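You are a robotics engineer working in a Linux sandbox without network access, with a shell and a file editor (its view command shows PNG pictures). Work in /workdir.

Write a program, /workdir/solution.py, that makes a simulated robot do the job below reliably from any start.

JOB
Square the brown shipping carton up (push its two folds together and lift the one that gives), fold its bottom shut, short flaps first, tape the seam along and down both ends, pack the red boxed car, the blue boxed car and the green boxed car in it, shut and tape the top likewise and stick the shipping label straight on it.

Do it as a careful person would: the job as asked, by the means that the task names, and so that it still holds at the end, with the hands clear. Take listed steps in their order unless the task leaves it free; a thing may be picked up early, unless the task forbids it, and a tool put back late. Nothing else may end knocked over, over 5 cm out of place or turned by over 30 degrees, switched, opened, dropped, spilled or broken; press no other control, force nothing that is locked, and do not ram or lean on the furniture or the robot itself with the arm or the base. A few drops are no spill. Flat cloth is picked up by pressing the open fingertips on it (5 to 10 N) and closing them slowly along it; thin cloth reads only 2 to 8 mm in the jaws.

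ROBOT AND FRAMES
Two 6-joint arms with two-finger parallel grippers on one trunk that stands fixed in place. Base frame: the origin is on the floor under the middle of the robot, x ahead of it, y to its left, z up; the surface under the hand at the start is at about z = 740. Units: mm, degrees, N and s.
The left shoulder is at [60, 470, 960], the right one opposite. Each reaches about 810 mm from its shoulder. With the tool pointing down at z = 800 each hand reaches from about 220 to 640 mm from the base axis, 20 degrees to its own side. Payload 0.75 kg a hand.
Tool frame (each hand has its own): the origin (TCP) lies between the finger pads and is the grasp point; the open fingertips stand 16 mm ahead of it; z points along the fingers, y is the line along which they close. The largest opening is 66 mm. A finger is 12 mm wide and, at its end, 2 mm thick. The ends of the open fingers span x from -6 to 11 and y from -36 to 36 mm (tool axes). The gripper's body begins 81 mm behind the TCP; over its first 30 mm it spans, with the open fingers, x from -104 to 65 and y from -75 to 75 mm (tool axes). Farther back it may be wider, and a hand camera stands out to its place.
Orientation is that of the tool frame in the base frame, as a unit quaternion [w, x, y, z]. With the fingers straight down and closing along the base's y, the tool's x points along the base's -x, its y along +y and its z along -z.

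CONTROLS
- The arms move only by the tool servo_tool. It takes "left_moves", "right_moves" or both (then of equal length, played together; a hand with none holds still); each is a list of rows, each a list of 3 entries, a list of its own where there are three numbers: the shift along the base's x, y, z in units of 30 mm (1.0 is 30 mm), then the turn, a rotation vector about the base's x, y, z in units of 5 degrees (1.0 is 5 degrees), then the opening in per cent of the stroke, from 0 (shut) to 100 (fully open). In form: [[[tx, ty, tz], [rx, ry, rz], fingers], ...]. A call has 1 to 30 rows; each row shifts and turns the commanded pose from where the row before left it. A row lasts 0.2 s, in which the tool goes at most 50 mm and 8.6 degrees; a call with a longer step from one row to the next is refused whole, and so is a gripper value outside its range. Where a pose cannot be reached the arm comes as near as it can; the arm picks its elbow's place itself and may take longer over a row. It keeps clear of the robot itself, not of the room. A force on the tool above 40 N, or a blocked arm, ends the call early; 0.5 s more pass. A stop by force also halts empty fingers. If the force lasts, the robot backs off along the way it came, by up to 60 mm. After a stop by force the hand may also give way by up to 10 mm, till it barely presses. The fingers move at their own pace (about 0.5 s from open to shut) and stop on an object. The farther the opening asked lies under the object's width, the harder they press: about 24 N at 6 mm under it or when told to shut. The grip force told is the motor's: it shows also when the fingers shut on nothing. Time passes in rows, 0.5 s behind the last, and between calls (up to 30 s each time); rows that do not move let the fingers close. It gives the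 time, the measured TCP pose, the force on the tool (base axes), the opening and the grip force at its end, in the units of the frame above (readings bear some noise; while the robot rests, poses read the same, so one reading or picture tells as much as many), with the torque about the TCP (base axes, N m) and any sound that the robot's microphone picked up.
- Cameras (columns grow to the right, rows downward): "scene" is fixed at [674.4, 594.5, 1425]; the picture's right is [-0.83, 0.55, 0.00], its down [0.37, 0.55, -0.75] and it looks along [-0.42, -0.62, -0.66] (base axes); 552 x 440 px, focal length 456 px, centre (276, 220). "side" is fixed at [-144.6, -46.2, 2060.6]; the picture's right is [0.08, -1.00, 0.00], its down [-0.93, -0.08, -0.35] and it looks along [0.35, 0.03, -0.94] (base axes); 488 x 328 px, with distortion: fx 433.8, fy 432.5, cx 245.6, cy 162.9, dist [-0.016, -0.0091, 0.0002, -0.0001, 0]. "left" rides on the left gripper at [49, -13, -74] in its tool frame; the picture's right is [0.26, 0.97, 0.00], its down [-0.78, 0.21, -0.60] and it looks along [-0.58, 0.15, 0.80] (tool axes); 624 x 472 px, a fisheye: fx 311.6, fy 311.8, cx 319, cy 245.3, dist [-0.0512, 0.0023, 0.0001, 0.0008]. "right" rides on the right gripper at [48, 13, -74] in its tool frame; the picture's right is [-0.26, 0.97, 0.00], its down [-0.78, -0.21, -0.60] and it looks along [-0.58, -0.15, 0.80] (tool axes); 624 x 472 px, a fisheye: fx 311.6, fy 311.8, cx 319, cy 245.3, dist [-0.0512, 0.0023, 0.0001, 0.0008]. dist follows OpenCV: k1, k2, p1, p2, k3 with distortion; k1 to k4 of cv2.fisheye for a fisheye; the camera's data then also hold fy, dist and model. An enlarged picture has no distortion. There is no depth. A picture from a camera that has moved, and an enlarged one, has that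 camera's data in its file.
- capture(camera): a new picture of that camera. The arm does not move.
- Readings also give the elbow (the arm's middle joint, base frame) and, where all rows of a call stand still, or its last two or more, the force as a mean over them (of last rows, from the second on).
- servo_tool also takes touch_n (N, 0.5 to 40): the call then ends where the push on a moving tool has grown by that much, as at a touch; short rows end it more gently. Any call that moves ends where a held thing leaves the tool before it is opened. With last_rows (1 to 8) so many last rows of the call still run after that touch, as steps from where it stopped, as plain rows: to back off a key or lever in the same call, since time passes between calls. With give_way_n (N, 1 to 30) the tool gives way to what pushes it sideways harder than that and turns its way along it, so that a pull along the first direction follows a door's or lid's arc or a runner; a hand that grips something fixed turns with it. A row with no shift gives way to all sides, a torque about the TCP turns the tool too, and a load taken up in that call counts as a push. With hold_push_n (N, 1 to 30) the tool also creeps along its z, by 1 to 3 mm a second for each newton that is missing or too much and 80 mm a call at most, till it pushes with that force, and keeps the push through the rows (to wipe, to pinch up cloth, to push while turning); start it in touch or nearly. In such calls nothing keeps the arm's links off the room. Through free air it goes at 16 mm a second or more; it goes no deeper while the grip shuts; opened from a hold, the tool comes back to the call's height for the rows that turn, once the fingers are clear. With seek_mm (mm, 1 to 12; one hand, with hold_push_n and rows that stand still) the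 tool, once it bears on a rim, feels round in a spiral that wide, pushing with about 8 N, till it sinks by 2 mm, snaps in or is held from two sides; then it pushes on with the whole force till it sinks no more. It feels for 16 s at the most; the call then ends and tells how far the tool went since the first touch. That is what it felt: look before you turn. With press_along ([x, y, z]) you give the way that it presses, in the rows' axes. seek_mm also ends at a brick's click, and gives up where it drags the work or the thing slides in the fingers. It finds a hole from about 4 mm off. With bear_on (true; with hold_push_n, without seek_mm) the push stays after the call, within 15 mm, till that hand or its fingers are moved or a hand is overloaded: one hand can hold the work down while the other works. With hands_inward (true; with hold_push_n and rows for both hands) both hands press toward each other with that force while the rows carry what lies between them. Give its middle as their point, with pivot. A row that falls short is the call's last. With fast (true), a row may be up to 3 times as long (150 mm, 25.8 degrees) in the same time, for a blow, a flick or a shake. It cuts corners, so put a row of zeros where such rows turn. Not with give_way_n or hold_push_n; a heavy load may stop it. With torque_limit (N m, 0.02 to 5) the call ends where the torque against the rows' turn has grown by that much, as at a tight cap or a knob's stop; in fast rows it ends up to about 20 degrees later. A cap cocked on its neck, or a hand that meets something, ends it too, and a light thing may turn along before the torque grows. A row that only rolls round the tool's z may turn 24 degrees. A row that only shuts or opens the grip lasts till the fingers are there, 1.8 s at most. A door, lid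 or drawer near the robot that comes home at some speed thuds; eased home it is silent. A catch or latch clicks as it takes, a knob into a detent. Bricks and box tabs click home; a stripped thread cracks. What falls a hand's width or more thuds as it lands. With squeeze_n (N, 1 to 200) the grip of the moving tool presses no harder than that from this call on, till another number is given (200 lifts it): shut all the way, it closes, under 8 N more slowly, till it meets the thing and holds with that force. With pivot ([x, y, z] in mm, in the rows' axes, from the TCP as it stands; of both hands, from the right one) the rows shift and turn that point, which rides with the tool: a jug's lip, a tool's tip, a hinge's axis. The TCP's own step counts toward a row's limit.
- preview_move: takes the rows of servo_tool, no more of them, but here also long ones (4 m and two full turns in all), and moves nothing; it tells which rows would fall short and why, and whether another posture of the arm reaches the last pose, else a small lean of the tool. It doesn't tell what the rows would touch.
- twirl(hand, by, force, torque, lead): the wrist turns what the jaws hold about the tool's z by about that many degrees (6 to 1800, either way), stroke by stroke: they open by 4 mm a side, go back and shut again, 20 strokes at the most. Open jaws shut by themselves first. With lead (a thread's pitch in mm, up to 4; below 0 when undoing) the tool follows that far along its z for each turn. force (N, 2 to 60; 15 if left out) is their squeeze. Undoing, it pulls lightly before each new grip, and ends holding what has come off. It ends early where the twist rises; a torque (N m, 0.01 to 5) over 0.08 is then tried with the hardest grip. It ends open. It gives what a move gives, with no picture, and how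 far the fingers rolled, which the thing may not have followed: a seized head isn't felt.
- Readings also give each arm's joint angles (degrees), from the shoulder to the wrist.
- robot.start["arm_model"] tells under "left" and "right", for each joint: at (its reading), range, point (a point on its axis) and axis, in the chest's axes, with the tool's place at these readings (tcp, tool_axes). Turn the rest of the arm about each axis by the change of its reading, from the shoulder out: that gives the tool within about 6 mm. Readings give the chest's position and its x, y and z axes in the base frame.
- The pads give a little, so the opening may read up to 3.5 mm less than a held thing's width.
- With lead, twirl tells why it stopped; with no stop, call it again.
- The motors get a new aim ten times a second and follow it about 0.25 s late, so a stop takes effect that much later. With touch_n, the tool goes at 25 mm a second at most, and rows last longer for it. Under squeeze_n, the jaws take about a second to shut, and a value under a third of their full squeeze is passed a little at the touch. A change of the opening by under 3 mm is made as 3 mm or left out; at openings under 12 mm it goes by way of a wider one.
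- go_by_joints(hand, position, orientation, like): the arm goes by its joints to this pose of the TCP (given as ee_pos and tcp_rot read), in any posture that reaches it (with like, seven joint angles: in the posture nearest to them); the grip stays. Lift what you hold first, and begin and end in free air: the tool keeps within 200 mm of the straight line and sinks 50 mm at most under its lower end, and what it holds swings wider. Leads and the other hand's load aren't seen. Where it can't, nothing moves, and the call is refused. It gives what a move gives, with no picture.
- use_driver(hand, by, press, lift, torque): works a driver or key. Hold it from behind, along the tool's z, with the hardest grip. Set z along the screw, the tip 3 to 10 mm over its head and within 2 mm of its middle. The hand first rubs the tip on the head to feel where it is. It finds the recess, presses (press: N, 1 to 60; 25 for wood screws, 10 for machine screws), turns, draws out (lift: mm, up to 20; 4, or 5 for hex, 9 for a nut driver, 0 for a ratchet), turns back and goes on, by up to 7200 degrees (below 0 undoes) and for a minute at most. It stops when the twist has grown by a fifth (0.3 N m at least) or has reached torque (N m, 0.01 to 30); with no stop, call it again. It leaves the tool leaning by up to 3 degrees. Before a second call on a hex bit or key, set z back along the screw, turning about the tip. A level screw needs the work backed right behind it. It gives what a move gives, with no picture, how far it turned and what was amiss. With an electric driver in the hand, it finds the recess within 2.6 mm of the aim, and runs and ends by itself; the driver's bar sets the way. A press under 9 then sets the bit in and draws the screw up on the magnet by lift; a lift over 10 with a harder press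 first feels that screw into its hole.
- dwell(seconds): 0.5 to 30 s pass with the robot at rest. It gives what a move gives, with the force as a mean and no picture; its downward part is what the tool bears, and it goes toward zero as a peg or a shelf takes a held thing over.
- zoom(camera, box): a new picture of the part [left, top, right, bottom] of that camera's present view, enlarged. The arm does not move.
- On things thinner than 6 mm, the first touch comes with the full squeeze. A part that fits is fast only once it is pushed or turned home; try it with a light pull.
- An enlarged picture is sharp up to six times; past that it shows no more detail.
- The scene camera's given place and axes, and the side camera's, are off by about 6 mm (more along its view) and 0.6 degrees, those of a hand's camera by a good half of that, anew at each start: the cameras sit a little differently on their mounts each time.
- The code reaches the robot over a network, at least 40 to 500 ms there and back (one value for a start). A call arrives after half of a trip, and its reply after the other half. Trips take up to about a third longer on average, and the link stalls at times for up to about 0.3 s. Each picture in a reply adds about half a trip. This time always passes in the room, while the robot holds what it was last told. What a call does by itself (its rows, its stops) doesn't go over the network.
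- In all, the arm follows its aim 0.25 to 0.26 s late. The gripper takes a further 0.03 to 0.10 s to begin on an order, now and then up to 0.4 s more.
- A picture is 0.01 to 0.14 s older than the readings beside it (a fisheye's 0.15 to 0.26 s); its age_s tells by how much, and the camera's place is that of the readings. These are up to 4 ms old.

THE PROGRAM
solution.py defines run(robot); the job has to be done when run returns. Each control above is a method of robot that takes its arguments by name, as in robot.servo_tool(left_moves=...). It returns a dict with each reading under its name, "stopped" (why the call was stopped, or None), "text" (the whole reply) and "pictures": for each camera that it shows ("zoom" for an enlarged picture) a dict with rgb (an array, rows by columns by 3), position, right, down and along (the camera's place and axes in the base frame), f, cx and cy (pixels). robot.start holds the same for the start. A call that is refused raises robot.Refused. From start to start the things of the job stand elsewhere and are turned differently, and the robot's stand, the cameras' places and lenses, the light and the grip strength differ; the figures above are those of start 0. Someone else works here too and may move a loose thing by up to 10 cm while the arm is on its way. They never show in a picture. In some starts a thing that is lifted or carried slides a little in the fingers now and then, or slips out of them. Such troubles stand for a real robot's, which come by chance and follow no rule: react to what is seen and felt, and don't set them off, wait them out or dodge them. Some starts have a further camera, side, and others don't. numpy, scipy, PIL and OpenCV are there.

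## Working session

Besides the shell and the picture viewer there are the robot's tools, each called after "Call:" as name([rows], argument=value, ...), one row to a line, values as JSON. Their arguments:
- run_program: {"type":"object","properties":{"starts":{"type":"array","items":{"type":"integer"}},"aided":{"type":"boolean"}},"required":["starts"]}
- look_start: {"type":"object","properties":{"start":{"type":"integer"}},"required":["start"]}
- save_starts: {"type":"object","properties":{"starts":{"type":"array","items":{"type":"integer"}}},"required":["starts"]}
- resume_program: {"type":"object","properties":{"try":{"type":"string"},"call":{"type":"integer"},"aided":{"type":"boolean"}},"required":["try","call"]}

Start 0 reads:
clock: 0.0
left_ee_pos: [353.4, 222.9, 1073.3]
left_tcp_rot: [-0.006, 0.001, 1.0, 0.004]
left_ft_force: [-0.6, -0.9, 0.3]
left_moment: [0.01, 0.02, -0.02]
left_opening: 66.0
left_finger_force: 0.1
left_joint angles: [40.1, 5.4, 0.0, 80.8, 0.1, 94.8, 40.0]
left_elbow: [126.9, 414.0, 1253.0]
right_ee_pos: [346.9, -60.2, 988.2]
right_tcp_rot: [-0.005, -0.003, 1.0, -0.007]
right_ft_force: [0.0, 0.5, 0.3]
right_moment: [-0.03, 0.03, 0.02]
right_opening: 66.0
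right_finger_force: 0.1
right_joint angles: [55.0, 30.6, 0.0, 59.5, 0.1, 91.0, 54.6]
right_elbow: [177.0, -303.0, 1188.0]
chest position: [-0.0, -0.0, 960.2]
chest axes: [[1.0, 0.0, 0.0], [0.0, 1.0, 0.0], [0.0, 0.0, 1.0]]
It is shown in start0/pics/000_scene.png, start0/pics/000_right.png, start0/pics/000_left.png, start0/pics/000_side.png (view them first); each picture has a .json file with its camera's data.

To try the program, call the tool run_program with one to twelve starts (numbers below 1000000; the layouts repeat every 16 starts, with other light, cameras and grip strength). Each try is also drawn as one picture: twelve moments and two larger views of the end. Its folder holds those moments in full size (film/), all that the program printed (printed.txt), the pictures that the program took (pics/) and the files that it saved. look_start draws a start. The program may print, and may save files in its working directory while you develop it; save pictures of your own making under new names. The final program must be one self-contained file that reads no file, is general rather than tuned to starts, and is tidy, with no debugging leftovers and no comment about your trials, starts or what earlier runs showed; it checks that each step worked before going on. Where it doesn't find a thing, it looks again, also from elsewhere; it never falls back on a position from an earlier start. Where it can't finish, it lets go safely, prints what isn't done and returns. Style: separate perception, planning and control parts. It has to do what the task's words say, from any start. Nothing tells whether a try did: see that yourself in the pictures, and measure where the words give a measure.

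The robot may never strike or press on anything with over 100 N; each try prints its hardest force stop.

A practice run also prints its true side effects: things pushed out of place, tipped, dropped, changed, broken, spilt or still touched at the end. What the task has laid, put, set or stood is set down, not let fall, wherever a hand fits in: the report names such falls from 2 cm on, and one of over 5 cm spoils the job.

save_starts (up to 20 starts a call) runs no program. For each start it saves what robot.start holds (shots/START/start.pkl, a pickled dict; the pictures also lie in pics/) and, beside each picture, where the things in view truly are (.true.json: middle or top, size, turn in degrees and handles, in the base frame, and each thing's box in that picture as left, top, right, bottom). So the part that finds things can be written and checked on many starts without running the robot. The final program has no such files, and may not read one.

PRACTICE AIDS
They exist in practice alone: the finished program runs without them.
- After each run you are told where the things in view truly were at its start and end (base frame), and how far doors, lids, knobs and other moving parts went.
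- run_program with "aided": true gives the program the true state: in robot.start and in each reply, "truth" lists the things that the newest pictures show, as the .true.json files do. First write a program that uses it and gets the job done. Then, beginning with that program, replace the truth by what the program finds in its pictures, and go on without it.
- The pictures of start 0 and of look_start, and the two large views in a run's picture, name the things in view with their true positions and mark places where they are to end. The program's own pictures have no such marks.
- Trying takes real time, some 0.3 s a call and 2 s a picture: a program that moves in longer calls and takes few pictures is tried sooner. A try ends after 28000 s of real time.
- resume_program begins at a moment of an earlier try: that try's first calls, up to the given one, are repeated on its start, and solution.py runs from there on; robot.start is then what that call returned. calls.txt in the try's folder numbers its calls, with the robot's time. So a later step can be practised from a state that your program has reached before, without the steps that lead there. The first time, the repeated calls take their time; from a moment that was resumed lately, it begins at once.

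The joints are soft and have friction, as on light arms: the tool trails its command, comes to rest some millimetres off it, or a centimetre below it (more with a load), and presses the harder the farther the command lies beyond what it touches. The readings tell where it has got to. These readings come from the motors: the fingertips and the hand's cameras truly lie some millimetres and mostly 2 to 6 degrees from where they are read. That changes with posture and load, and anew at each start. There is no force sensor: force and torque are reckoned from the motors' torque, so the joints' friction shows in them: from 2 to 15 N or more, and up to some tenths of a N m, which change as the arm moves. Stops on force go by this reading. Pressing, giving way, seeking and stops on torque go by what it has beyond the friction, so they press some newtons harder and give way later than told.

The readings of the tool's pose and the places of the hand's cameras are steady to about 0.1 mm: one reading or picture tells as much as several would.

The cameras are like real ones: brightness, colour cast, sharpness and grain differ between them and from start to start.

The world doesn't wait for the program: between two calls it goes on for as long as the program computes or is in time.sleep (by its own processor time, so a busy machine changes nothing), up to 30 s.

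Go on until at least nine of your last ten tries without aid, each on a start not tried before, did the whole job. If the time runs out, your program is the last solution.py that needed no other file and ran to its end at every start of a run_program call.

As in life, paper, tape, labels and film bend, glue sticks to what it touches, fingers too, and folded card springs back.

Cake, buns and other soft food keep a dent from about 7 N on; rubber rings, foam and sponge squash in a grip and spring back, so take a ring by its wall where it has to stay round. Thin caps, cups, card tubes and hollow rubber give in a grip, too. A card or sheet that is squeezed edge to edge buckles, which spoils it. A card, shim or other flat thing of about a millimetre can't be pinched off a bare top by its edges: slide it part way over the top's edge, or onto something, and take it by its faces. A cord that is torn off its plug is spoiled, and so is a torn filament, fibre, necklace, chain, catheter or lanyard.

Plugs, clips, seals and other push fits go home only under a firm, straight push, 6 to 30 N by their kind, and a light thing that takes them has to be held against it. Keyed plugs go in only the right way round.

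```bash
cd /workdir; ls -laR . | head -60; nproc; free -g; python3 -V; pip list 2>/dev/null
```

```text
.:
total 16
drwxr-xr-x  4 agent agent 4096 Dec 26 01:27 .
drwxr-xr-x 22 root  root  4096 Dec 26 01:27 ..
drwxr-xr-x  2 agent agent 4096 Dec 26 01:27 pics
drwxr-xr-x  3 agent agent 4096 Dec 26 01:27 start0

./pics:
total 8
drwxr-xr-x 2 agent agent 4096 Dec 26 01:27 .
drwxr-xr-x 4 agent agent 4096 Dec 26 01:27 ..

./start0:
total 12
drwxr-xr-x 3 agent agent 4096 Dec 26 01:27 .
drwxr-xr-x 4 agent agent 4096 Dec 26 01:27 ..
drwxr-xr-x 2 agent agent 4096 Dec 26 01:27 pics

./start0/pics:
total 1536
drwxr-xr-x 2 agent agent   4096 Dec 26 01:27 .
drwxr-xr-x 3 agent agent   4096 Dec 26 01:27 ..
-rw-r--r-- 1 agent agent    269 Jan  1  1970 000_left.json
-rw-r--r-- 1 agent agent 461167 Jan  1  1970 000_left.png
-rw-r--r-- 1 agent agent    273 Jan  1  1970 000_right.json
-rw-r--r-- 1 agent agent 436321 Jan  1  1970 000_right.png
-rw-r--r-- 1 agent agent    196 Jan  1  1970 000_scene.json
-rw-r--r-- 1 agent agent 409405 Jan  1  1970 000_scene.png
-rw-r--r-- 1 agent agent    276 Jan  1  1970 000_side.json
-rw-r--r-- 1 agent agent 236301 Jan  1  1970 000_side.png
2
               total        used        free      shared  buff/cache   available
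Mem:               3           0           3           0           0           3
Swap:              0           0           0
Python 3.13.15
```

View /workdir/start0/pics/000_scene.png

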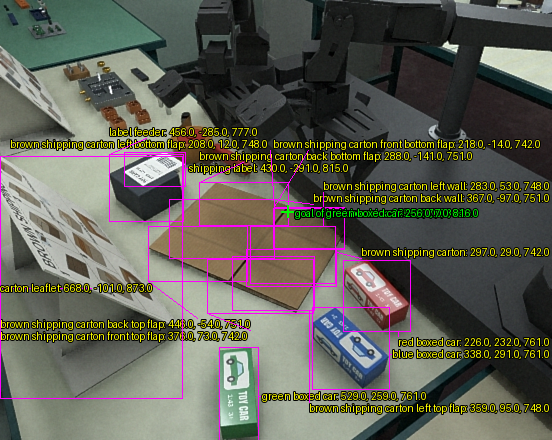

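View /workdir/start0/pics/000_right.png

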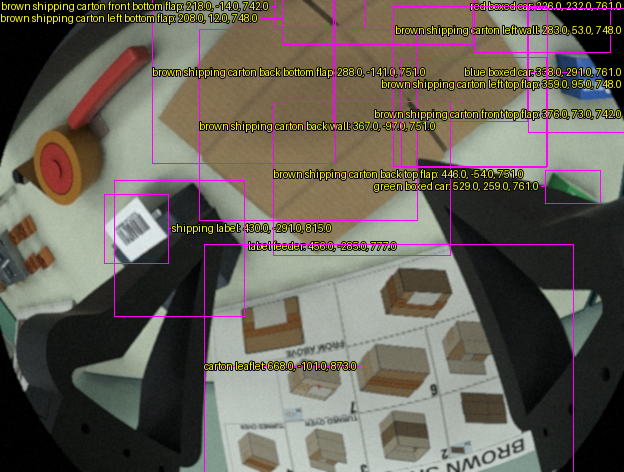

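View /workdir/start0/pics/000_left.png

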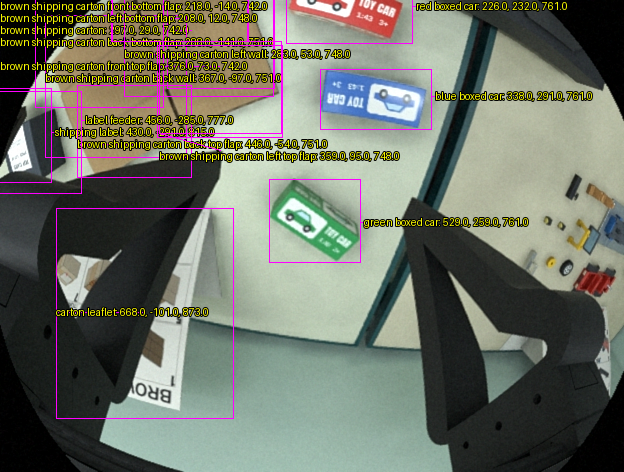

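View /workdir/start0/pics/000_side.png

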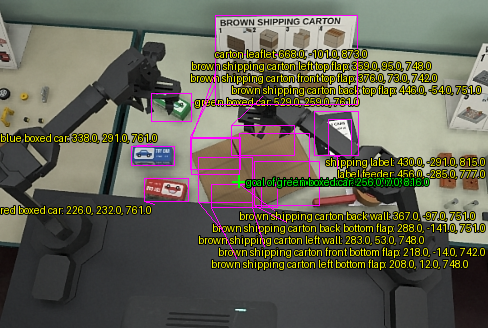

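Call:
save_starts(starts=[0,1,2,3,4,5,6,7,8,9,10,11,12,13,14,15])

```text
shots/0: start.pkl, pics/000_scene.true.json, pics/000_right.true.json, pics/000_left.true.json, pics/000_side.true.json
shots/1: start.pkl, pics/000_scene.true.json, pics/000_right.true.json, pics/000_left.true.json, pics/000_side.true.json
shots/2: start.pkl, pics/000_scene.true.json, pics/000_right.true.json, pics/000_left.true.json, pics/000_side.true.json
shots/3: start.pkl, pics/000_scene.true.json, pics/000_right.true.json, pics/000_left.true.json, pics/000_side.true.json
shots/4: start.pkl, pics/000_scene.true.json, pics/000_right.true.json, pics/000_left.true.json, pics/000_side.true.json
shots/5: start.pkl, pics/000_scene.true.json, pics/000_right.true.json, pics/000_left.true.json, pics/000_side.true.json
shots/6: start.pkl, pics/000_scene.true.json, pics/000_right.true.json, pics/000_left.true.json, pics/000_side.true.json
shots/7: start.pkl, pics/000_scene.true.json, pics/000_right.true.json, pics/000_left.true.json, pics/000_side.true.json
shots/8: start.pkl, pics/000_scene.true.json, pics/000_right.true.json, pics/000_left.true.json, pics/000_side.true.json
shots/9: start.pkl, pics/000_scene.true.json, pics/000_right.true.json, pics/000_left.true.json, pics/000_side.true.json
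shots/10: start.pkl, pics/000_scene.true.json, pics/000_right.true.json, pics/000_left.true.json, pics/000_side.true.json
shots/11: start.pkl, pics/000_scene.true.json, pics/000_right.true.json, pics/000_left.true.json, pics/000_side.true.json
shots/12: start.pkl, pics/000_scene.true.json, pics/000_right.true.json, pics/000_left.true.json, pics/000_side.true.json
shots/13: start.pkl, pics/000_scene.true.json, pics/000_right.true.json, pics/000_left.true.json, pics/000_side.true.json
shots/14: start.pkl, pics/000_scene.true.json, pics/000_right.true.json, pics/000_left.true.json, pics/000_side.true.json
shots/15: start.pkl, pics/000_scene.true.json, pics/000_right.true.json, pics/000_left.true.json, pics/000_side.true.json
```

```bash
cd /workdir; cat start0/pics/*.json; echo; ls shots shots/0 shots/0/pics; python3 -c "
import numpy, scipy, cv2, PIL; print(numpy.__version__, scipy.__version__, cv2.__version__, PIL.__version__)"; python3 -c "import matplotlib"; python3 -c "import mujoco"
```

```text
{"position": [305.4, 208.7, 1147.8], "right": [-0.2534, 0.9673, 0.013], "down": [0.7837, 0.1974, 0.589], "along": [0.5672, 0.1594, -0.808], "f": 311.6, "cx": 319.0, "cy": 245.3, "fy": 311.8, "dist": [-0.0512, 0.0023, 0.0001, 0.0008], "model": "fisheye", "age_s": 0.192}{"position": [298.1, -46.8, 1061.5], "right": [0.2513, 0.9677, -0.0156], "down": [0.783, -0.1937, 0.5911], "along": [0.5691, -0.1608, -0.8064], "f": 311.6, "cx": 319.0, "cy": 245.3, "fy": 311.8, "dist": [-0.0512, 0.0023, 0.0001, 0.0008], "model": "fisheye", "age_s": 0.203}{"position": [674.4, 594.5, 1425.0], "right": [-0.8324, 0.5541, 0.0], "down": [0.3662, 0.5502, -0.7505], "along": [-0.4158, -0.6247, -0.6609], "f": 456.4, "cx": 276.0, "cy": 220.0, "age_s": 0.042}{"position": [-144.6, -46.2, 2060.6], "right": [0.0805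, -0.9968, 0.0], "down": [-0.9342, -0.0755, -0.3488], "along": [0.3477, 0.0281, -0.9372], "f": 433.8, "cx": 245.6, "cy": 162.9, "fy": 432.5, "dist": [-0.016, -0.0091, 0.0002, -0.0001, 0], "model": "radial", "age_s": 0.031}
shots:
0
1
10
11
12
13
14
15
2
3
4
5
6
7
8
9

shots/0:
pics
start.pkl

shots/0/pics:
000_left.json
000_left.png
000_left.true.json
000_right.json
000_right.png
000_right.true.json
000_scene.json
000_scene.png
000_scene.true.json
000_side.json
000_side.png
000_side.true.json
2.3.5 1.16.1 4.12.0 12.3.0Traceback (most recent call last):
  File "<string>", line 1, in <module>
    import matplotlib
ModuleNotFoundError: No module named 'matplotlib'
```

```bash
cd /workdir; python3 -c "
import json,pickle
for c in ['side']:
    t=json.load(open(f'shots/0/pics/000_{c}.true.json'))
    print(type(t))
    for x in (t if isinstance(t,list) else t.items()): print(x)
s=pickle.load(open('shots/0/start.pkl','rb'))
for k,v in s.items():
    if k=='pictures': print(k,{a:list(b.keys()) for a,b in v.items()})
    else: print(k, v)
"
```

```text
<class 'dict'>
('time_s', 0.0)
('things', [{'name': 'brown shipping carton', 'centre': [297.0, 29.0, 742.0], 'size': [200.0, 106.0, 4.0], 'yaw': -61.0, 'tilt': 0, 'foot_top_z': [740.0, 743.0]}, {'name': 'red boxed car', 'centre': [226.0, 232.0, 761.0], 'size': [122.0, 52.0, 43.0], 'yaw': 85.0, 'tilt': 0, 'foot_top_z': [740.0, 783.0], 'box': [144, 178, 188, 201]}, {'name': 'brown shipping carton inside', 'top': [256.0, 7.0, 816.0], 'size': [188.0, 133.0], 'yaw': -61.0}, {'name': 'blue boxed car', 'centre': [338.0, 291.0, 761.0], 'size': [122.0, 52.0, 43.0], 'yaw': -85.0, 'tilt': 0, 'foot_top_z': [740.0, 783.0], 'box': [131, 146, 174, 165]}, {'name': 'green boxed car', 'centre': [529.0, 259.0, 761.0], 'size': [122.0, 52.0, 43.0],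 'yaw': 63.0, 'tilt': 0, 'foot_top_z': [740.0, 783.0], 'box': [151, 93, 191, 121]}, {'name': 'shipping label', 'centre': [430.0, -291.0, 815.0], 'size': [76.0, 114.0, 0.0], 'yaw': -77.0, 'tilt': 0, 'foot_top_z': [814.0, 816.0], 'box': [328, 119, 351, 155]}, {'name': 'brown shipping carton back wall', 'centre': [367.0, -97.0, 751.0], 'moves': 'turns', 'axis': [-0.88, -0.48, 0.0], 'pivot': [415.0, -185.0, 749.0], 'now': 178.0, 'shut_open': [90.0, 0.0], 'box': [239, 133, 309, 184]}, {'name': 'brown shipping carton back bottom flap', 'centre': [288.0, -141.0, 751.0], 'handles': [[279.0, -183.0, 751.0]], 'moves': 'turns', 'axis': [0.48, -0.88, 0.0], 'pivot': [320.0, -123.0, 751.0], 'now': 0.0, 'shut_open': [90.0, 0.0], 'box': [254, 161, 319, 205]}, {'name': 'brown shipping carton back top flap', 'centre': [446.0, -54.0, 751.0], 'handles': [[471.0, -40.0, 751.0]], 'moves': 'turns', 'axis': [-0.48, 0.88, 0.0], 'pivot': [413.0, -72.0, 751.0], 'now': 0.0, 'shut_open': [90.0, 0.0], 'box': [231, 125, 294, 155]}, {'name': 'brown shipping carton left wall', 'centre': [283.0, 53.0, 748.0], 'moves': 'turns', 'axis': [-0.88, -0.48, 0.0], 'pivot': [319.0, -10.0, 749.0], 'now': 2.0, 'shut_open': [90.0, 0.0], 'box': [198, 157, 252, 202]}, {'name': 'brown shipping carton front bottom flap', 'centre': [218.0, -14.0, 742.0], 'handles': [[177.0, 0.0, 742.0]], 'moves': 'turns', 'axis': [-0.48, 0.88, 0.0], 'pivot': [250.0, 4.0, 742.0], 'now': 0.0, 'shut_open': [90.0, 0.0], 'box': [252, 185, 277, 207]}, {'name': 'brown shipping carton front top flap', 'centre': [376.0, 73.0, 742.0], 'handles': [[401.0, 87.0, 742.0]], 'moves': 'turns', 'axis': [0.48, -0.88, 0.0], 'pivot': [343.0, 55.0, 742.0], 'now': 0.0, 'shut_open': [90.0, 0.0], 'box': [190, 137, 240, 169]}, {'name': 'brown shipping carton left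 bottom flap', 'centre': [208.0, 12.0, 748.0], 'handles': [[194.0, -22.0, 749.0]], 'moves': 'turns', 'axis': [0.48, -0.87, 0.03], 'pivot': [240.0, 30.0, 748.0], 'now': 0.0, 'shut_open': [90.0, 0.0], 'box': [211, 184, 261, 207]}, {'name': 'brown shipping carton left top flap', 'centre': [359.0, 95.0, 748.0], 'handles': [[384.0, 109.0, 748.0]], 'moves': 'turns', 'axis': [-0.48, 0.87, -0.03], 'pivot': [327.0, 77.0, 748.0], 'now': 0.0, 'shut_open': [90.0, 0.0], 'box': [191, 138, 239, 174]}, {'name': 'label feeder', 'centre': [456.0, -285.0, 777.0], 'size': [120.0, 118.0, 75.0], 'yaw': -77.0, 'tilt': 0, 'foot_top_z': [740.0, 815.0], 'box': [314, 111, 358, 155]}, {'name': 'carton leaflet', 'centre': [668.0, -101.0, 873.0], 'size': [420.0, 193.0, 265.0], 'yaw': -84.0, 'tilt': 0, 'foot_top_z': [740.0, 1005.0], 'box': [215, 15, 357, 104]}])
stopped None
text clock: 0.0
left_ee_pos: [353.4, 222.9, 1073.3]
left_tcp_rot: [-0.006, 0.001, 1.0, 0.004]
left_ft_force: [-0.6, -0.9, 0.3]
left_moment: [0.01, 0.02, -0.02]
left_opening: 66.0
left_finger_force: 0.1
left_joint angles: [40.1, 5.4, 0.0, 80.8, 0.1, 94.8, 40.0]
left_elbow: [126.9, 414.0, 1253.0]
right_ee_pos: [346.9, -60.2, 988.2]
right_tcp_rot: [-0.005, -0.003, 1.0, -0.007]
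right_ft_force: [0.0, 0.5, 0.3]
right_moment: [-0.03, 0.03, 0.02]
right_opening: 66.0
right_finger_force: 0.1
right_joint angles: [55.0, 30.6, 0.0, 59.5, 0.1, 91.0, 54.6]
right_elbow: [177.0, -303.0, 1188.0]
chest position: [-0.0, -0.0, 960.2]
chest axes: [[1.0, 0.0, 0.0], [0.0, 1.0, 0.0], [0.0, 0.0, 1.0]]
clock 0.0
left_ee_pos [353.4, 222.9, 1073.3]
left_tcp_rot [-0.006, 0.001, 1.0, 0.004]
left_ft_force [-0.6, -0.9, 0.3]
left_moment [0.01, 0.02, -0.02]
left_opening 66.0
left_finger_force 0.1
left_joint angles [40.1, 5.4, 0.0, 80.8, 0.1, 94.8, 40.0]
left_elbow [126.9, 414.0, 1253.0]
right_ee_pos [346.9, -60.2, 988.2]
right_tcp_rot [-0.005, -0.003, 1.0, -0.007]
right_ft_force [0.0, 0.5, 0.3]
right_moment [-0.03, 0.03, 0.02]
right_opening 66.0
right_finger_force 0.1
right_joint angles [55.0, 30.6, 0.0, 59.5, 0.1, 91.0, 54.6]
right_elbow [177.0, -303.0, 1188.0]
chest position [-0.0, -0.0, 960.2]
chest axes [[1.0, 0.0, 0.0], [0.0, 1.0, 0.0], [0.0, 0.0, 1.0]]
pictures {'scene': ['position', 'right', 'down', 'along', 'f', 'cx', 'cy', 'age_s', 'rgb'], 'right': ['position', 'right', 'down', 'along', 'f', 'cx', 'cy', 'fy', 'dist', 'model', 'age_s', 'rgb'], 'left': ['position', 'right', 'down', 'along', 'f', 'cx', 'cy', 'fy', 'dist', 'model', 'age_s', 'rgb'], 'side': ['position', 'right', 'down', 'along', 'f', 'cx', 'cy', 'fy', 'dist', 'model', 'age_s', 'rgb']}
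arm_model {'left': {'at': [40.08, 5.38, 0.0, 80.79, 0.08, 94.79, 39.95], 'range': [[-175.0, 175.0], [-104.0, 70.0], [0.0, 0.0], [2.0, 178.0], [-175.0, 175.0], [-105.0, 126.0], [-175.0, 175.0]], 'point': [[60.0, 470.0, -48.0], [60.0, 470.0, 0.0], [60.0, 470.0, 0.0], [126.9, 413.7, 293.1], [279.6, 285.3, 306.5], [355.9, 221.0, 313.1], [354.5, 222.0, 208.4]], 'axis': [[0.0, 0.0, -1.0], [0.6438, 0.7652, 0.0], [0.0, 0.0, 0.0], [0.6438, 0.7652, 0.0], [-0.7635, 0.6424, -0.0668], [0.6439, 0.7651, -0.0015], [0.0137, -0.0096, 0.9999]], 'slides': [False, False, False, False, False, False, False], 'tcp': [353.3, 222.9, 113.4], 'tool_axes': [[-0.9999, 0.0014, 0.0129], [0.0015, 1.0, 0.0096], [-0.0129, 0.0096, -0.9999]]}, 'right': {'at': [54.98, 30.58, 0.0, 59.47, 0.09, 90.98, 54.6], 'range': [[-175.0, 175.0], [-104.0, 70.0], [0.0, 0.0], [2.0, 178.0], [-175.0, 175.0], [-105.0, 126.0], [-175.0, 175.0]], 'point': [[60.0, -470.0, -48.1], [60.0, -470.0, 0.0], [60.0, -470.0, 0.0], [177.0, -303.0, 228.0], [291.8, -139.2, 227.8], [349.2, -57.3, 227.7], [347.9, -58.8, 123.0]], 'axis': [[0.0, 0.0, 1.0], [-0.819, 0.5739, 0.0], [0.0, 0.0, 0.0], [-0.819, 0.5739, 0.0], [0.5739, 0.819, -0.0009], [-0.819, 0.5739, 0.0016], [-0.0116, -0.0138, -0.9998]], 'slides': [False, False, False, False, False, False, False], 'tcp': [346.9, -60.1, 28.0], 'tool_axes': [[-0.9999, -0.0058, 0.0109], [-0.0059, 0.9999, -0.0137], [-0.0109, -0.0138, -0.9998]]}}
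```

```bash
cd /workdir; cat > solution.py <<'E'
import numpy as np
from PIL import Image
def run(robot):
    print([m for m in dir(robot) if not m.startswith('_')])
    def z(cam, box, name):
        r = robot.zoom(camera=cam, box=box)
        p = r['pictures']['zoom']
        print(name, {k:v for k,v in p.items() if k!='rgb'}, p['rgb'].shape)
        Image.fromarray(p['rgb']).save(name+'.png')
    z('side',[205,10,365,110],'leaf')
    z('side',[280,100,400,220],'tape')
    z('right',[0,20,200,220],'tape_r')
    z('right',[190,240,590,472],'leaf_r')
    z('scene',[130,160,370,330],'carton')
    r=robot.capture(camera='scene'); print(r['text']); print(r.keys())
E
python3 - <<'E'
import json,glob
for s in range(16):
    names={}
    for f in glob.glob(f'shots/{s}/pics/*.true.json'):
        for t in json.load(open(f))['things']: names[t['name']]=t
    print(s, len(glob.glob(f'shots/{s}/pics/*.true.json')), end=' ')
    for n,t in names.items():
        if 'size' in t and 'inside' not in n: print(n.replace(' boxed car','').replace('brown shipping ','')[:8], [int(x) for x in t['centre']], int(t['yaw']), end='; ')
    print([names[k]['size'] for k in ['brown shipping carton','red boxed car'] if k in names])
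E
```

```text
0 4 carton [297, 29, 742] -61; red [226, 232, 761] 85; blue [338, 291, 761] -85; green [529, 259, 761] 63; shipping [430, -291, 815] -77; label fe [456, -285, 777] -77; carton l [668, -101, 873] -84; [[200.0, 106.0, 4.0], [122.0, 52.0, 43.0]]
1 4 carton [495, 66, 742] -103; red [405, 366, 761] -53; blue [659, 246, 761] -18; green [543, 375, 761] -80; shipping [643, -376, 815] -59; [[200.0, 106.0, 4.0], [122.0, 52.0, 43.0]]
2 4 carton [384, 182, 742] -58; red [266, 432, 761] 66; blue [566, 397, 761] 73; green [435, 401, 761] 145; shipping [587, -175, 815] -87; red tape [339, -209, 769] -68; label fe [612, -174, 777] -87; [[200.0, 106.0, 4.0], [122.0, 52.0, 43.0]]
3 4 red [436, 219, 761] -98; blue [334, 365, 761] 173; green [546, 235, 761] -79; shipping [598, -407, 815] -60; [[122.0, 52.0, 43.0]]
4 4 carton [396, 104, 742] -105; red [308, 383, 761] -74; blue [395, 399, 761] -92; green [531, 328, 761] -60; shipping [584, -281, 815] -66; red tape [405, -314, 769] -72; label fe [608, -270, 777] -66; [[200.0, 106.0, 4.0], [122.0, 52.0, 43.0]]
5 4 carton [408, -8, 742] -106; red [303, 210, 761] 111; blue [410, 213, 761] -78; green [550, 184, 761] -19; shipping [558, -328, 815] -95; label fe [584, -330, 777] -95; red tape [393, -443, 769] -80; [[200.0, 106.0, 4.0], [122.0, 52.0, 43.0]]
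6 4 carton [340, 126, 742] -71; red [327, 379, 761] 77; blue [433, 349, 761] -83; green [528, 276, 761] 80; shipping [568, -198, 815] -95; red tape [385, -263, 769] -76; label fe [594, -201, 777] -95; [[200.0, 106.0, 4.0], [122.0, 52.0, 43.0]]
7 4 carton [497, 52, 742] -98; red [245, 134, 761] -101; blue [378, 247, 761] -83; green [567, 296, 761] 70; shipping [592, -358, 815] -96; red tape [315, -392, 769] -68; carton l [736, -24, 873] -88; [[200.0, 106.0, 4.0], [122.0, 52.0, 43.0]]
8 4 carton [378, 77, 742] -94; red [311, 351, 761] -67; blue [420, 283, 761] 87; green [566, 316, 761] 82; shipping [557, -245, 815] -60; label fe [580, -232, 777] -60; red tape [354, -334, 769] -70; [[200.0, 106.0, 4.0], [122.0, 52.0, 43.0]]
9 4 carton [379, 103, 742] -64; red [347, 313, 761] -91; blue [464, 335, 761] 89; green [599, 337, 761] -129; shipping [571, -284, 815] -86; red tape [403, -301, 769] -81; label fe [597, -282, 777] -86; [[200.0, 106.0, 4.0], [122.0, 52.0, 43.0]]
10 4 carton [382, 57, 742] -90; red [361, 307, 761] 109; blue [472, 301, 761] -92; green [662, 250, 761] -142; shipping [531, -282, 815] -99; [[200.0, 106.0, 4.0], [122.0, 52.0, 43.0]]
11 4 carton [458, 53, 742] -96; red [325, 276, 761] -79; blue [458, 332, 761] 110; green [686, 193, 761] -168; shipping [596, -418, 815] -126; [[200.0, 106.0, 4.0], [122.0, 52.0, 43.0]]
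12 4 carton [374, -5, 742] -97; red [241, 247, 761] -84; blue [469, 177, 761] 89; green [442, 316, 761] 145; shipping [527, -355, 815] -97; carton l [668, 9, 873] -92; red tape [308, -381, 769] -66; [[200.0, 106.0, 4.0], [122.0, 52.0, 43.0]]
13 4 carton [459, 152, 742] -115; red [278, 318, 761] 112; blue [385, 369, 761] -90; green [575, 412, 761] 74; shipping [502, -176, 815] -66; label fe [526, -165, 777] -66; [[200.0, 106.0, 4.0], [122.0, 52.0, 43.0]]
14 4 carton [361, 111, 742] -101; red [266, 329, 761] -86; blue [458, 335, 761] -95; green [548, 107, 761] -98; shipping [497, -310, 815] -62; red tape [309, -312, 769] -73; carton l [754, 94, 873] -88; [[200.0, 106.0, 4.0], [122.0, 52.0, 43.0]]
15 4 carton [457, 145, 742] -103; red [367, 376, 761] -109; blue [466, 371, 761] -89; green [628, 326, 761] -43; shipping [639, -302, 815] -127; red tape [481, -297, 769] -84; [[200.0, 106.0, 4.0], [122.0, 52.0, 43.0]]
```

Call:
run_program(starts=[0], aided=true)

```text
start 0: the program ran to its end; ended at 1 s after 6 calls; force stops 0; side effects: none; picture: runs/002_start0/film.png
truly, at the start (base frame, mm): brown shipping carton middle [297.0, 29.0, 742.0], turned -61.0 degrees; red boxed car middle [226.0, 232.0, 761.0], turned 85.0 degrees; brown shipping carton inside top [256.0, 7.0, 816.0], turned -61.0 degrees; blue boxed car middle [338.0, 291.0, 761.0], turned -85.0 degrees; green boxed car middle [529.0, 259.0, 761.0], turned 63.0 degrees; shipping label middle [430.0, -291.0, 815.0], turned -77.0 degrees; brown shipping carton back wall middle [367.0, -97.0, 751.0], turned to 178.0 degrees (shut 90.0, open 0.0); brown shipping carton back bottom flap middle [288.0, -141.0, 751.0], turned to 0.0 degrees (shut 90.0, open 0.0); brown shipping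 carton back top flap middle [446.0, -54.0, 751.0], turned to 0.0 degrees (shut 90.0, open 0.0); brown shipping carton left wall middle [283.0, 53.0, 748.0], turned to 2.0 degrees (shut 90.0, open 0.0); brown shipping carton front bottom flap middle [218.0, -14.0, 742.0], turned to 0.0 degrees (shut 90.0, open 0.0); brown shipping carton front top flap middle [376.0, 73.0, 742.0], turned to 0.0 degrees (shut 90.0, open 0.0); brown shipping carton left bottom flap middle [208.0, 12.0, 748.0], turned to 0.0 degrees (shut 90.0, open 0.0); brown shipping carton left top flap middle [359.0, 95.0, 748.0], turned to 0.0 degrees (shut 90.0, open 0.0); label feeder middle [456.0, -285.0, 777.0], turned -77.0 degrees; carton leaflet middle [668.0, -101.0, 873.0], turned -84.0 degrees
truly, at the end (base frame, mm): brown shipping carton middle [297.0, 29.0, 742.0], turned -61.0 degrees; red boxed car middle [226.0, 232.0, 761.0], turned 85.0 degrees; brown shipping carton inside top [256.0, 7.0, 816.0], turned -61.0 degrees; blue boxed car middle [338.0, 291.0, 761.0], turned -85.0 degrees; green boxed car middle [529.0, 259.0, 761.0], turned 63.0 degrees; shipping label middle [430.0, -291.0, 815.0], turned -77.0 degrees; brown shipping carton back wall middle [367.0, -97.0, 751.0], turned to 178.0 degrees (shut 90.0, open 0.0); brown shipping carton back top flap middle [446.0, -54.0, 751.0], turned to 0.0 degrees (shut 90.0, open 0.0); brown shipping carton back bottom flap middle [288.0, -141.0, 751.0], turned to 0.0 degrees (shut 90.0, open 0.0); brown shipping carton right top flap middle [456.0, -80.0, 744.0], turned to -0.0 degrees (shut 90.0, open 0.0); brown shipping carton left wall middle [283.0, 53.0, 748.0], turned to 2.0 degrees (shut 90.0, open 0.0); brown shipping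 carton front top flap middle [376.0, 73.0, 742.0], turned to 0.0 degrees (shut 90.0, open 0.0); brown shipping carton front bottom flap middle [218.0, -14.0, 742.0], turned to 0.0 degrees (shut 90.0, open 0.0); brown shipping carton left top flap middle [359.0, 95.0, 748.0], turned to 0.0 degrees (shut 90.0, open 0.0); brown shipping carton left bottom flap middle [208.0, 12.0, 748.0], turned to 0.0 degrees (shut 90.0, open 0.0); label feeder middle [456.0, -285.0, 777.0], turned -77.0 degrees
truly, parts that move: brown shipping carton back wall turns from 90 (shut) to 0 (open) degrees: 178 at the start, 178 to 178 on the way, 178 at the end; brown shipping carton back bottom flap turns from 90 (shut) to 0 (open) degrees: 0 at the start, 0 to 0 on the way, 0 at the end; brown shipping carton back top flap turns from 90 (shut) to 0 (open) degrees: 0 at the start, 0 to 0 on the way, 0 at the end; brown shipping carton left wall turns from 90 (shut) to 0 (open) degrees: 2 at the start, 2 to 2 on the way, 2 at the end; brown shipping carton front bottom flap turns from 90 (shut) to 0 (open) degrees: 0 at the start, 0 to 0 on the way, 0 at the end; brown shipping carton front top flap turns from 90 (shut) to 0 (open) degrees: 0 at the start, 0 to 0 on the way, 0 at the end; brown shipping carton left bottom flap turns from 90 (shut) to 0 (open) degrees: 0 at the start, 0 to 0 on the way, 0 at the end; brown shipping carton left top flap turns from 90 (shut) to 0 (open) degrees: 0 at the start, 0 to 0 on the way, 0 at the end
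['Refused', 'start']
leaf {'position': array([-144.6,  -46.2, 2060.6]), 'right': array([ 0.0805, -0.9968,  0.    ]), 'down': array([-0.9342, -0.0755, -0.3488]), 'along': array([ 0.3477,  0.0281, -0.9372]), 'f': 1319.0, 'cx': 123.5, 'cy': 478.4, 'age_s': 0.034} (327, 488, 3)
tape {'position': array([-144.6,  -46.2, 2060.6]), 'right': array([ 0.0805, -0.9968,  0.    ]), 'down': array([-0.9342, -0.0755, -0.3488]), 'along': array([ 0.3477,  0.0281, -0.9372]), 'f': 1177.3, 'cx': -12.8, 'cy': 171.6, 'age_s': 0.017} (327, 488, 3)
tape_r {'position': array([ 298.5,  -46.4, 1061.4]), 'right': array([ 0.2512,  0.9679, -0.013 ]), 'down': array([ 0.782, -0.195,  0.592]), 'along': array([ 0.5704, -0.1589, -0.8059]), 'f': 303.2, 'cx': 650.0, 'cy': 650.0, 'age_s': 0.205} (624, 624, 3)
leaf_r {'position': array([ 298.5,  -46.4, 1061.3]), 'right': array([ 0.2512,  0.9679, -0.0129]), 'down': array([ 0.782 , -0.1951,  0.592 ]), 'along': array([ 0.5704, -0.1588, -0.8059]), 'f': 228.6, 'cx': 133.6, 'cy': 133.6, 'age_s': 0.218} (624, 624, 3)
carton {'position': array([ 674.4,  594.5, 1425. ]), 'right': array([-0.8324,  0.5541,  0.    ]), 'down': array([ 0.3662,  0.5502, -0.7505]), 'along': array([-0.4158, -0.6247, -0.6609]), 'f': 1049.8, 'cx': 335.8, 'cy': 162.5, 'age_s': 0.04} (440, 552, 3)
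taken
dict_keys(['stopped', 'text', 'taken', 'truth', 'pictures'])
```

```bash
cd /workdir; ls -R runs | head -50; cat > /workdir/mont.py <<'E'
import sys
from PIL import Image, ImageDraw
def mont(files, out, cols=2, w=None, label=True):
    ims=[Image.open(f).convert('RGB') for f in files]
    if w: ims=[i.resize((w,int(i.height*w/i.width)),Image.LANCZOS) for i in ims]
    W=max(i.width for i in ims);H=max(i.height for i in ims)
    rows=(len(ims)+cols-1)//cols
    M=Image.new('RGB',(W*cols,H*rows))
    for k,i in enumerate(ims):
        if label: ImageDraw.Draw(i).text((2,2),files[k].split('/')[-1][:-4],fill=(255,255,0))
        M.paste(i,((k%cols)*W,(k//cols)*H))
    M.save(out)
if __name__=='__main__':
    mont(sys.argv[4:],sys.argv[1],int(sys.argv[2]),int(sys.argv[3]) or None)
E
python3 mont.py m.png 2 0 runs/002_start0/{leaf,tape,tape_r,leaf_r}.png
```

```text
runs:
002_start0

runs/002_start0:
calls.txt
carton.png
film
film.png
leaf.png
leaf_r.png
pics
printed.txt
solution.py
tape.png
tape_r.png

runs/002_start0/film:
00_0s.png
01_0s.png
02_0s.png
03_1s.png
04_1s.png
05_1s.png
06_1s.png
07_1s.png
08_1s.png
09_1s.png
10_1s.png
11_1s.png

runs/002_start0/pics:
000_left.json
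000_left.png
000_right.json
000_right.png
000_scene.json
000_scene.png
000_side.json
000_side.png
001_zoom.json
001_zoom.png
002_zoom.json
002_zoom.png
003_zoom.json
003_zoom.png
004_zoom.json
004_zoom.png
005_zoom.json
005_zoom.png
006_scene.json
```

View /workdir/m.png

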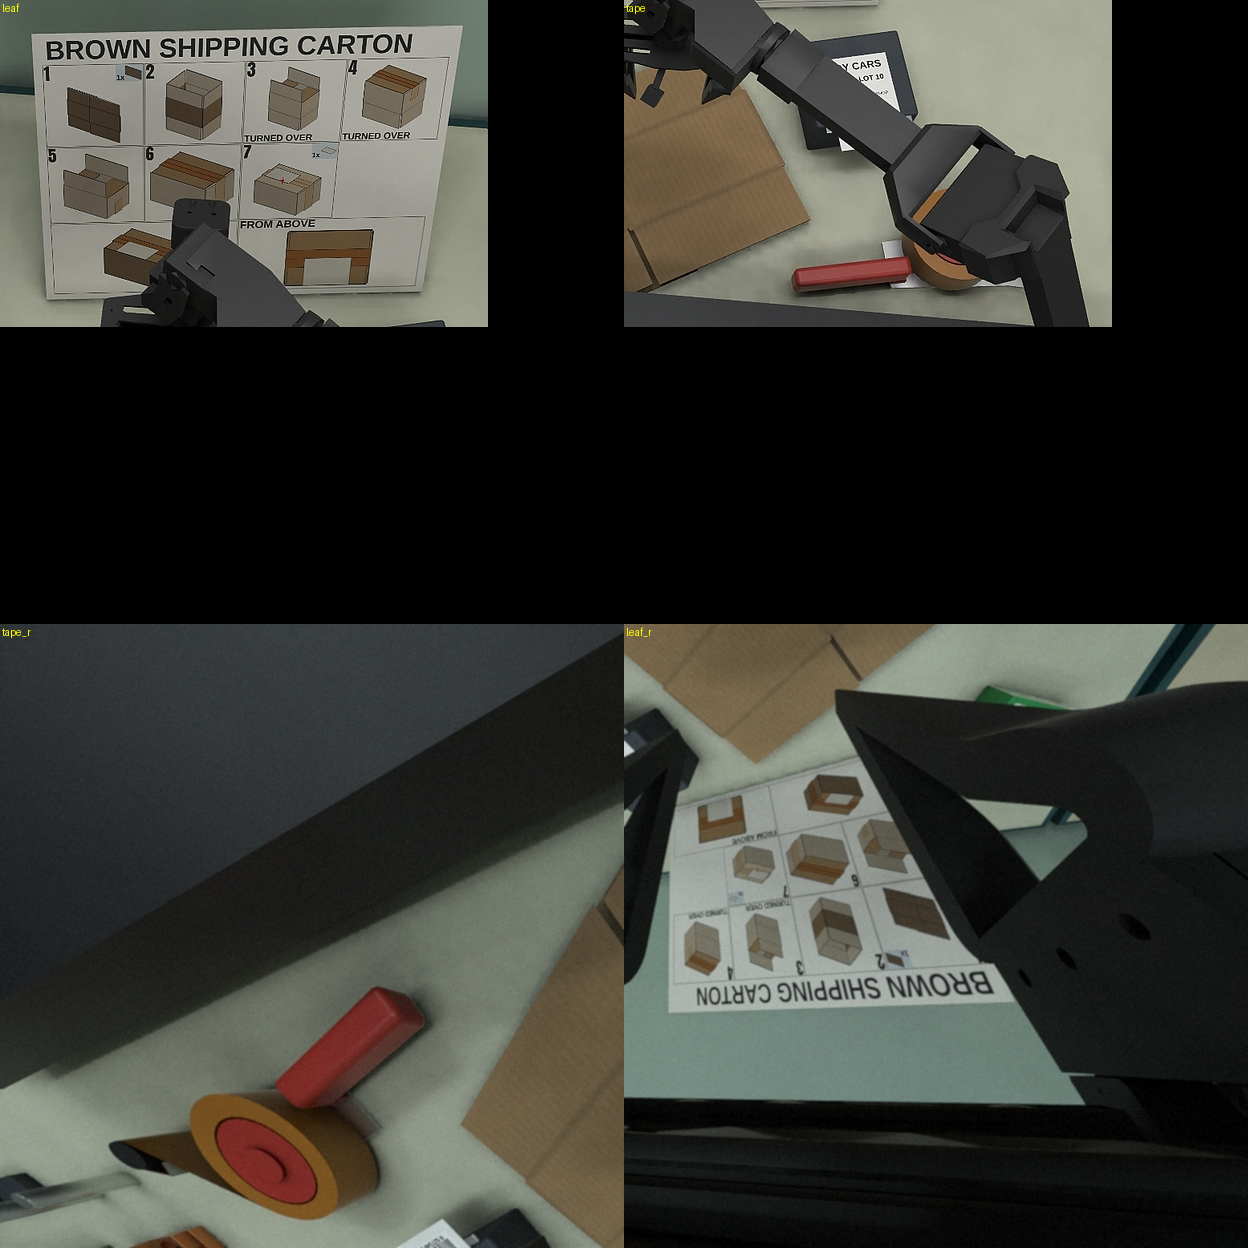

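```bash
cd /workdir; python3 - <<'E'
import json,glob
allnames={}
for s in range(16):
    for f in glob.glob(f'shots/{s}/pics/*.true.json'):
        for t in json.load(open(f))['things']: allnames.setdefault(t['name'],[]).append((s,t))
print({k:len(set(s for s,_ in v)) for k,v in allnames.items()})
for k,v in allnames.items():
    if 'tape' in k or 'right' in k: print(v[0])
for s in range(16):
    c=json.load(open(f'shots/{s}/pics/000_scene.json')); d=json.load(open(f'shots/{s}/pics/000_side.json'));l=json.load(open(f'shots/{s}/pics/000_left.json'))
    print(s,c['position'],c['f'],d['position'],d['f'],l['f'])
E
python3 mont.py m.png 4 0 shots/{1,2,3,4,5,6,7,8,9,10,11,12}/pics/000_side.png
```

```text
{'brown shipping carton': 15, 'red boxed car': 16, 'brown shipping carton inside': 16, 'blue boxed car': 16, 'green boxed car': 16, 'shipping label': 16, 'brown shipping carton back wall': 16, 'brown shipping carton back bottom flap': 16, 'brown shipping carton back top flap': 16, 'brown shipping carton left wall': 16, 'brown shipping carton front bottom flap': 16, 'brown shipping carton front top flap': 16, 'brown shipping carton left bottom flap': 16, 'brown shipping carton left top flap': 15, 'label feeder': 8, 'carton leaflet': 4, 'red tape gun': 10, 'brown shipping carton right bottom flap': 3, 'brown shipping carton right wall': 3, 'brown shipping carton right top flap': 3}
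(2, {'name': 'red tape gun', 'centre': [339.0, -209.0, 769.0], 'size': [307.0, 125.0, 58.0], 'yaw': -68.0, 'tilt': 0, 'foot_top_z': [740.0, 798.0], 'handles': [[288.0, -128.0, 769.0]], 'box': [307, 259, 389, 319]})
(3, {'name': 'brown shipping carton right bottom flap', 'centre': [309.0, -122.0, 744.0], 'handles': [[288.0, -92.0, 743.0]], 'moves': 'turns', 'axis': [0.27, 0.96, -0.03], 'pivot': [345.0, -132.0, 744.0], 'now': -0.0, 'shut_open': [90.0, 0.0]})
(3, {'name': 'brown shipping carton right wall', 'centre': [392.0, -145.0, 744.0], 'moves': 'turns', 'axis': [-0.96, 0.27, 0.0], 'pivot': [411.0, -75.0, 743.0], 'now': 2.0, 'shut_open': [90.0, 0.0]})
(3, {'name': 'brown shipping carton right top flap', 'centre': [475.0, -168.0, 744.0], 'handles': [[503.0, -176.0, 744.0]], 'moves': 'turns', 'axis': [-0.27, -0.96, 0.03], 'pivot': [439.0, -158.0, 744.0], 'now': -0.0, 'shut_open': [90.0, 0.0]})
0 [674.4, 594.5, 1425.0] 456.4 [-144.6, -46.2, 2060.6] 433.8 311.6
1 [60.5, 512.7, 1621.5] 423.9 [135.8, -197.9, 2169.8] 433.8 311.6
2 [-444.3, 1252.2, 1895.1] 604.4 [203.7, 27.4, 1825.7] 348.3 311.6
3 [66.8, -964.6, 1764.0] 604.4 [95.4, -236.8, 2166.3] 433.8 311.6
4 [473.3, 886.0, 1368.6] 494.2 [19.2, 142.9, 1793.8] 313.5 311.6
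5 [-7.1, 406.0, 1562.9] 428.2 [-17.9, -121.4, 2078.0] 433.8 311.6
6 [-318.9, -833.2, 2106.9] 604.4 [43.6, -154.6, 2105.6] 433.8 311.6
7 [166.7, 768.2, 1441.6] 513.1 [175.5, 90.2, 1859.2] 265.1 311.6
8 [-83.3, 738.8, 1873.6] 593.3 [213.6, 140.3, 1807.8] 339.0 311.6
9 [20.4, -409.8, 1579.5] 438.3 [277.3, 190.2, 1781.3] 241.7 311.6
10 [289.7, -611.4, 1494.0] 492.7 [157.8, 180.7, 1730.6] 290.5 311.6
11 [117.6, -689.9, 1563.9] 463.0 [194.0, 158.5, 1832.8] 252.8 311.6
12 [597.2, 726.4, 1414.9] 501.1 [-59.5, -27.0, 1794.1] 415.1 311.6
13 [-48.5, -576.9, 1852.7] 604.4 [228.9, 117.5, 1794.0] 248.9 311.6
14 [738.4, -453.9, 1577.9] 382.3 [215.9, 71.1, 1811.1] 238.7 311.6
15 [253.7, 817.1, 1427.8] 442.5 [184.3, 121.6, 1829.9] 294.6 311.6
```

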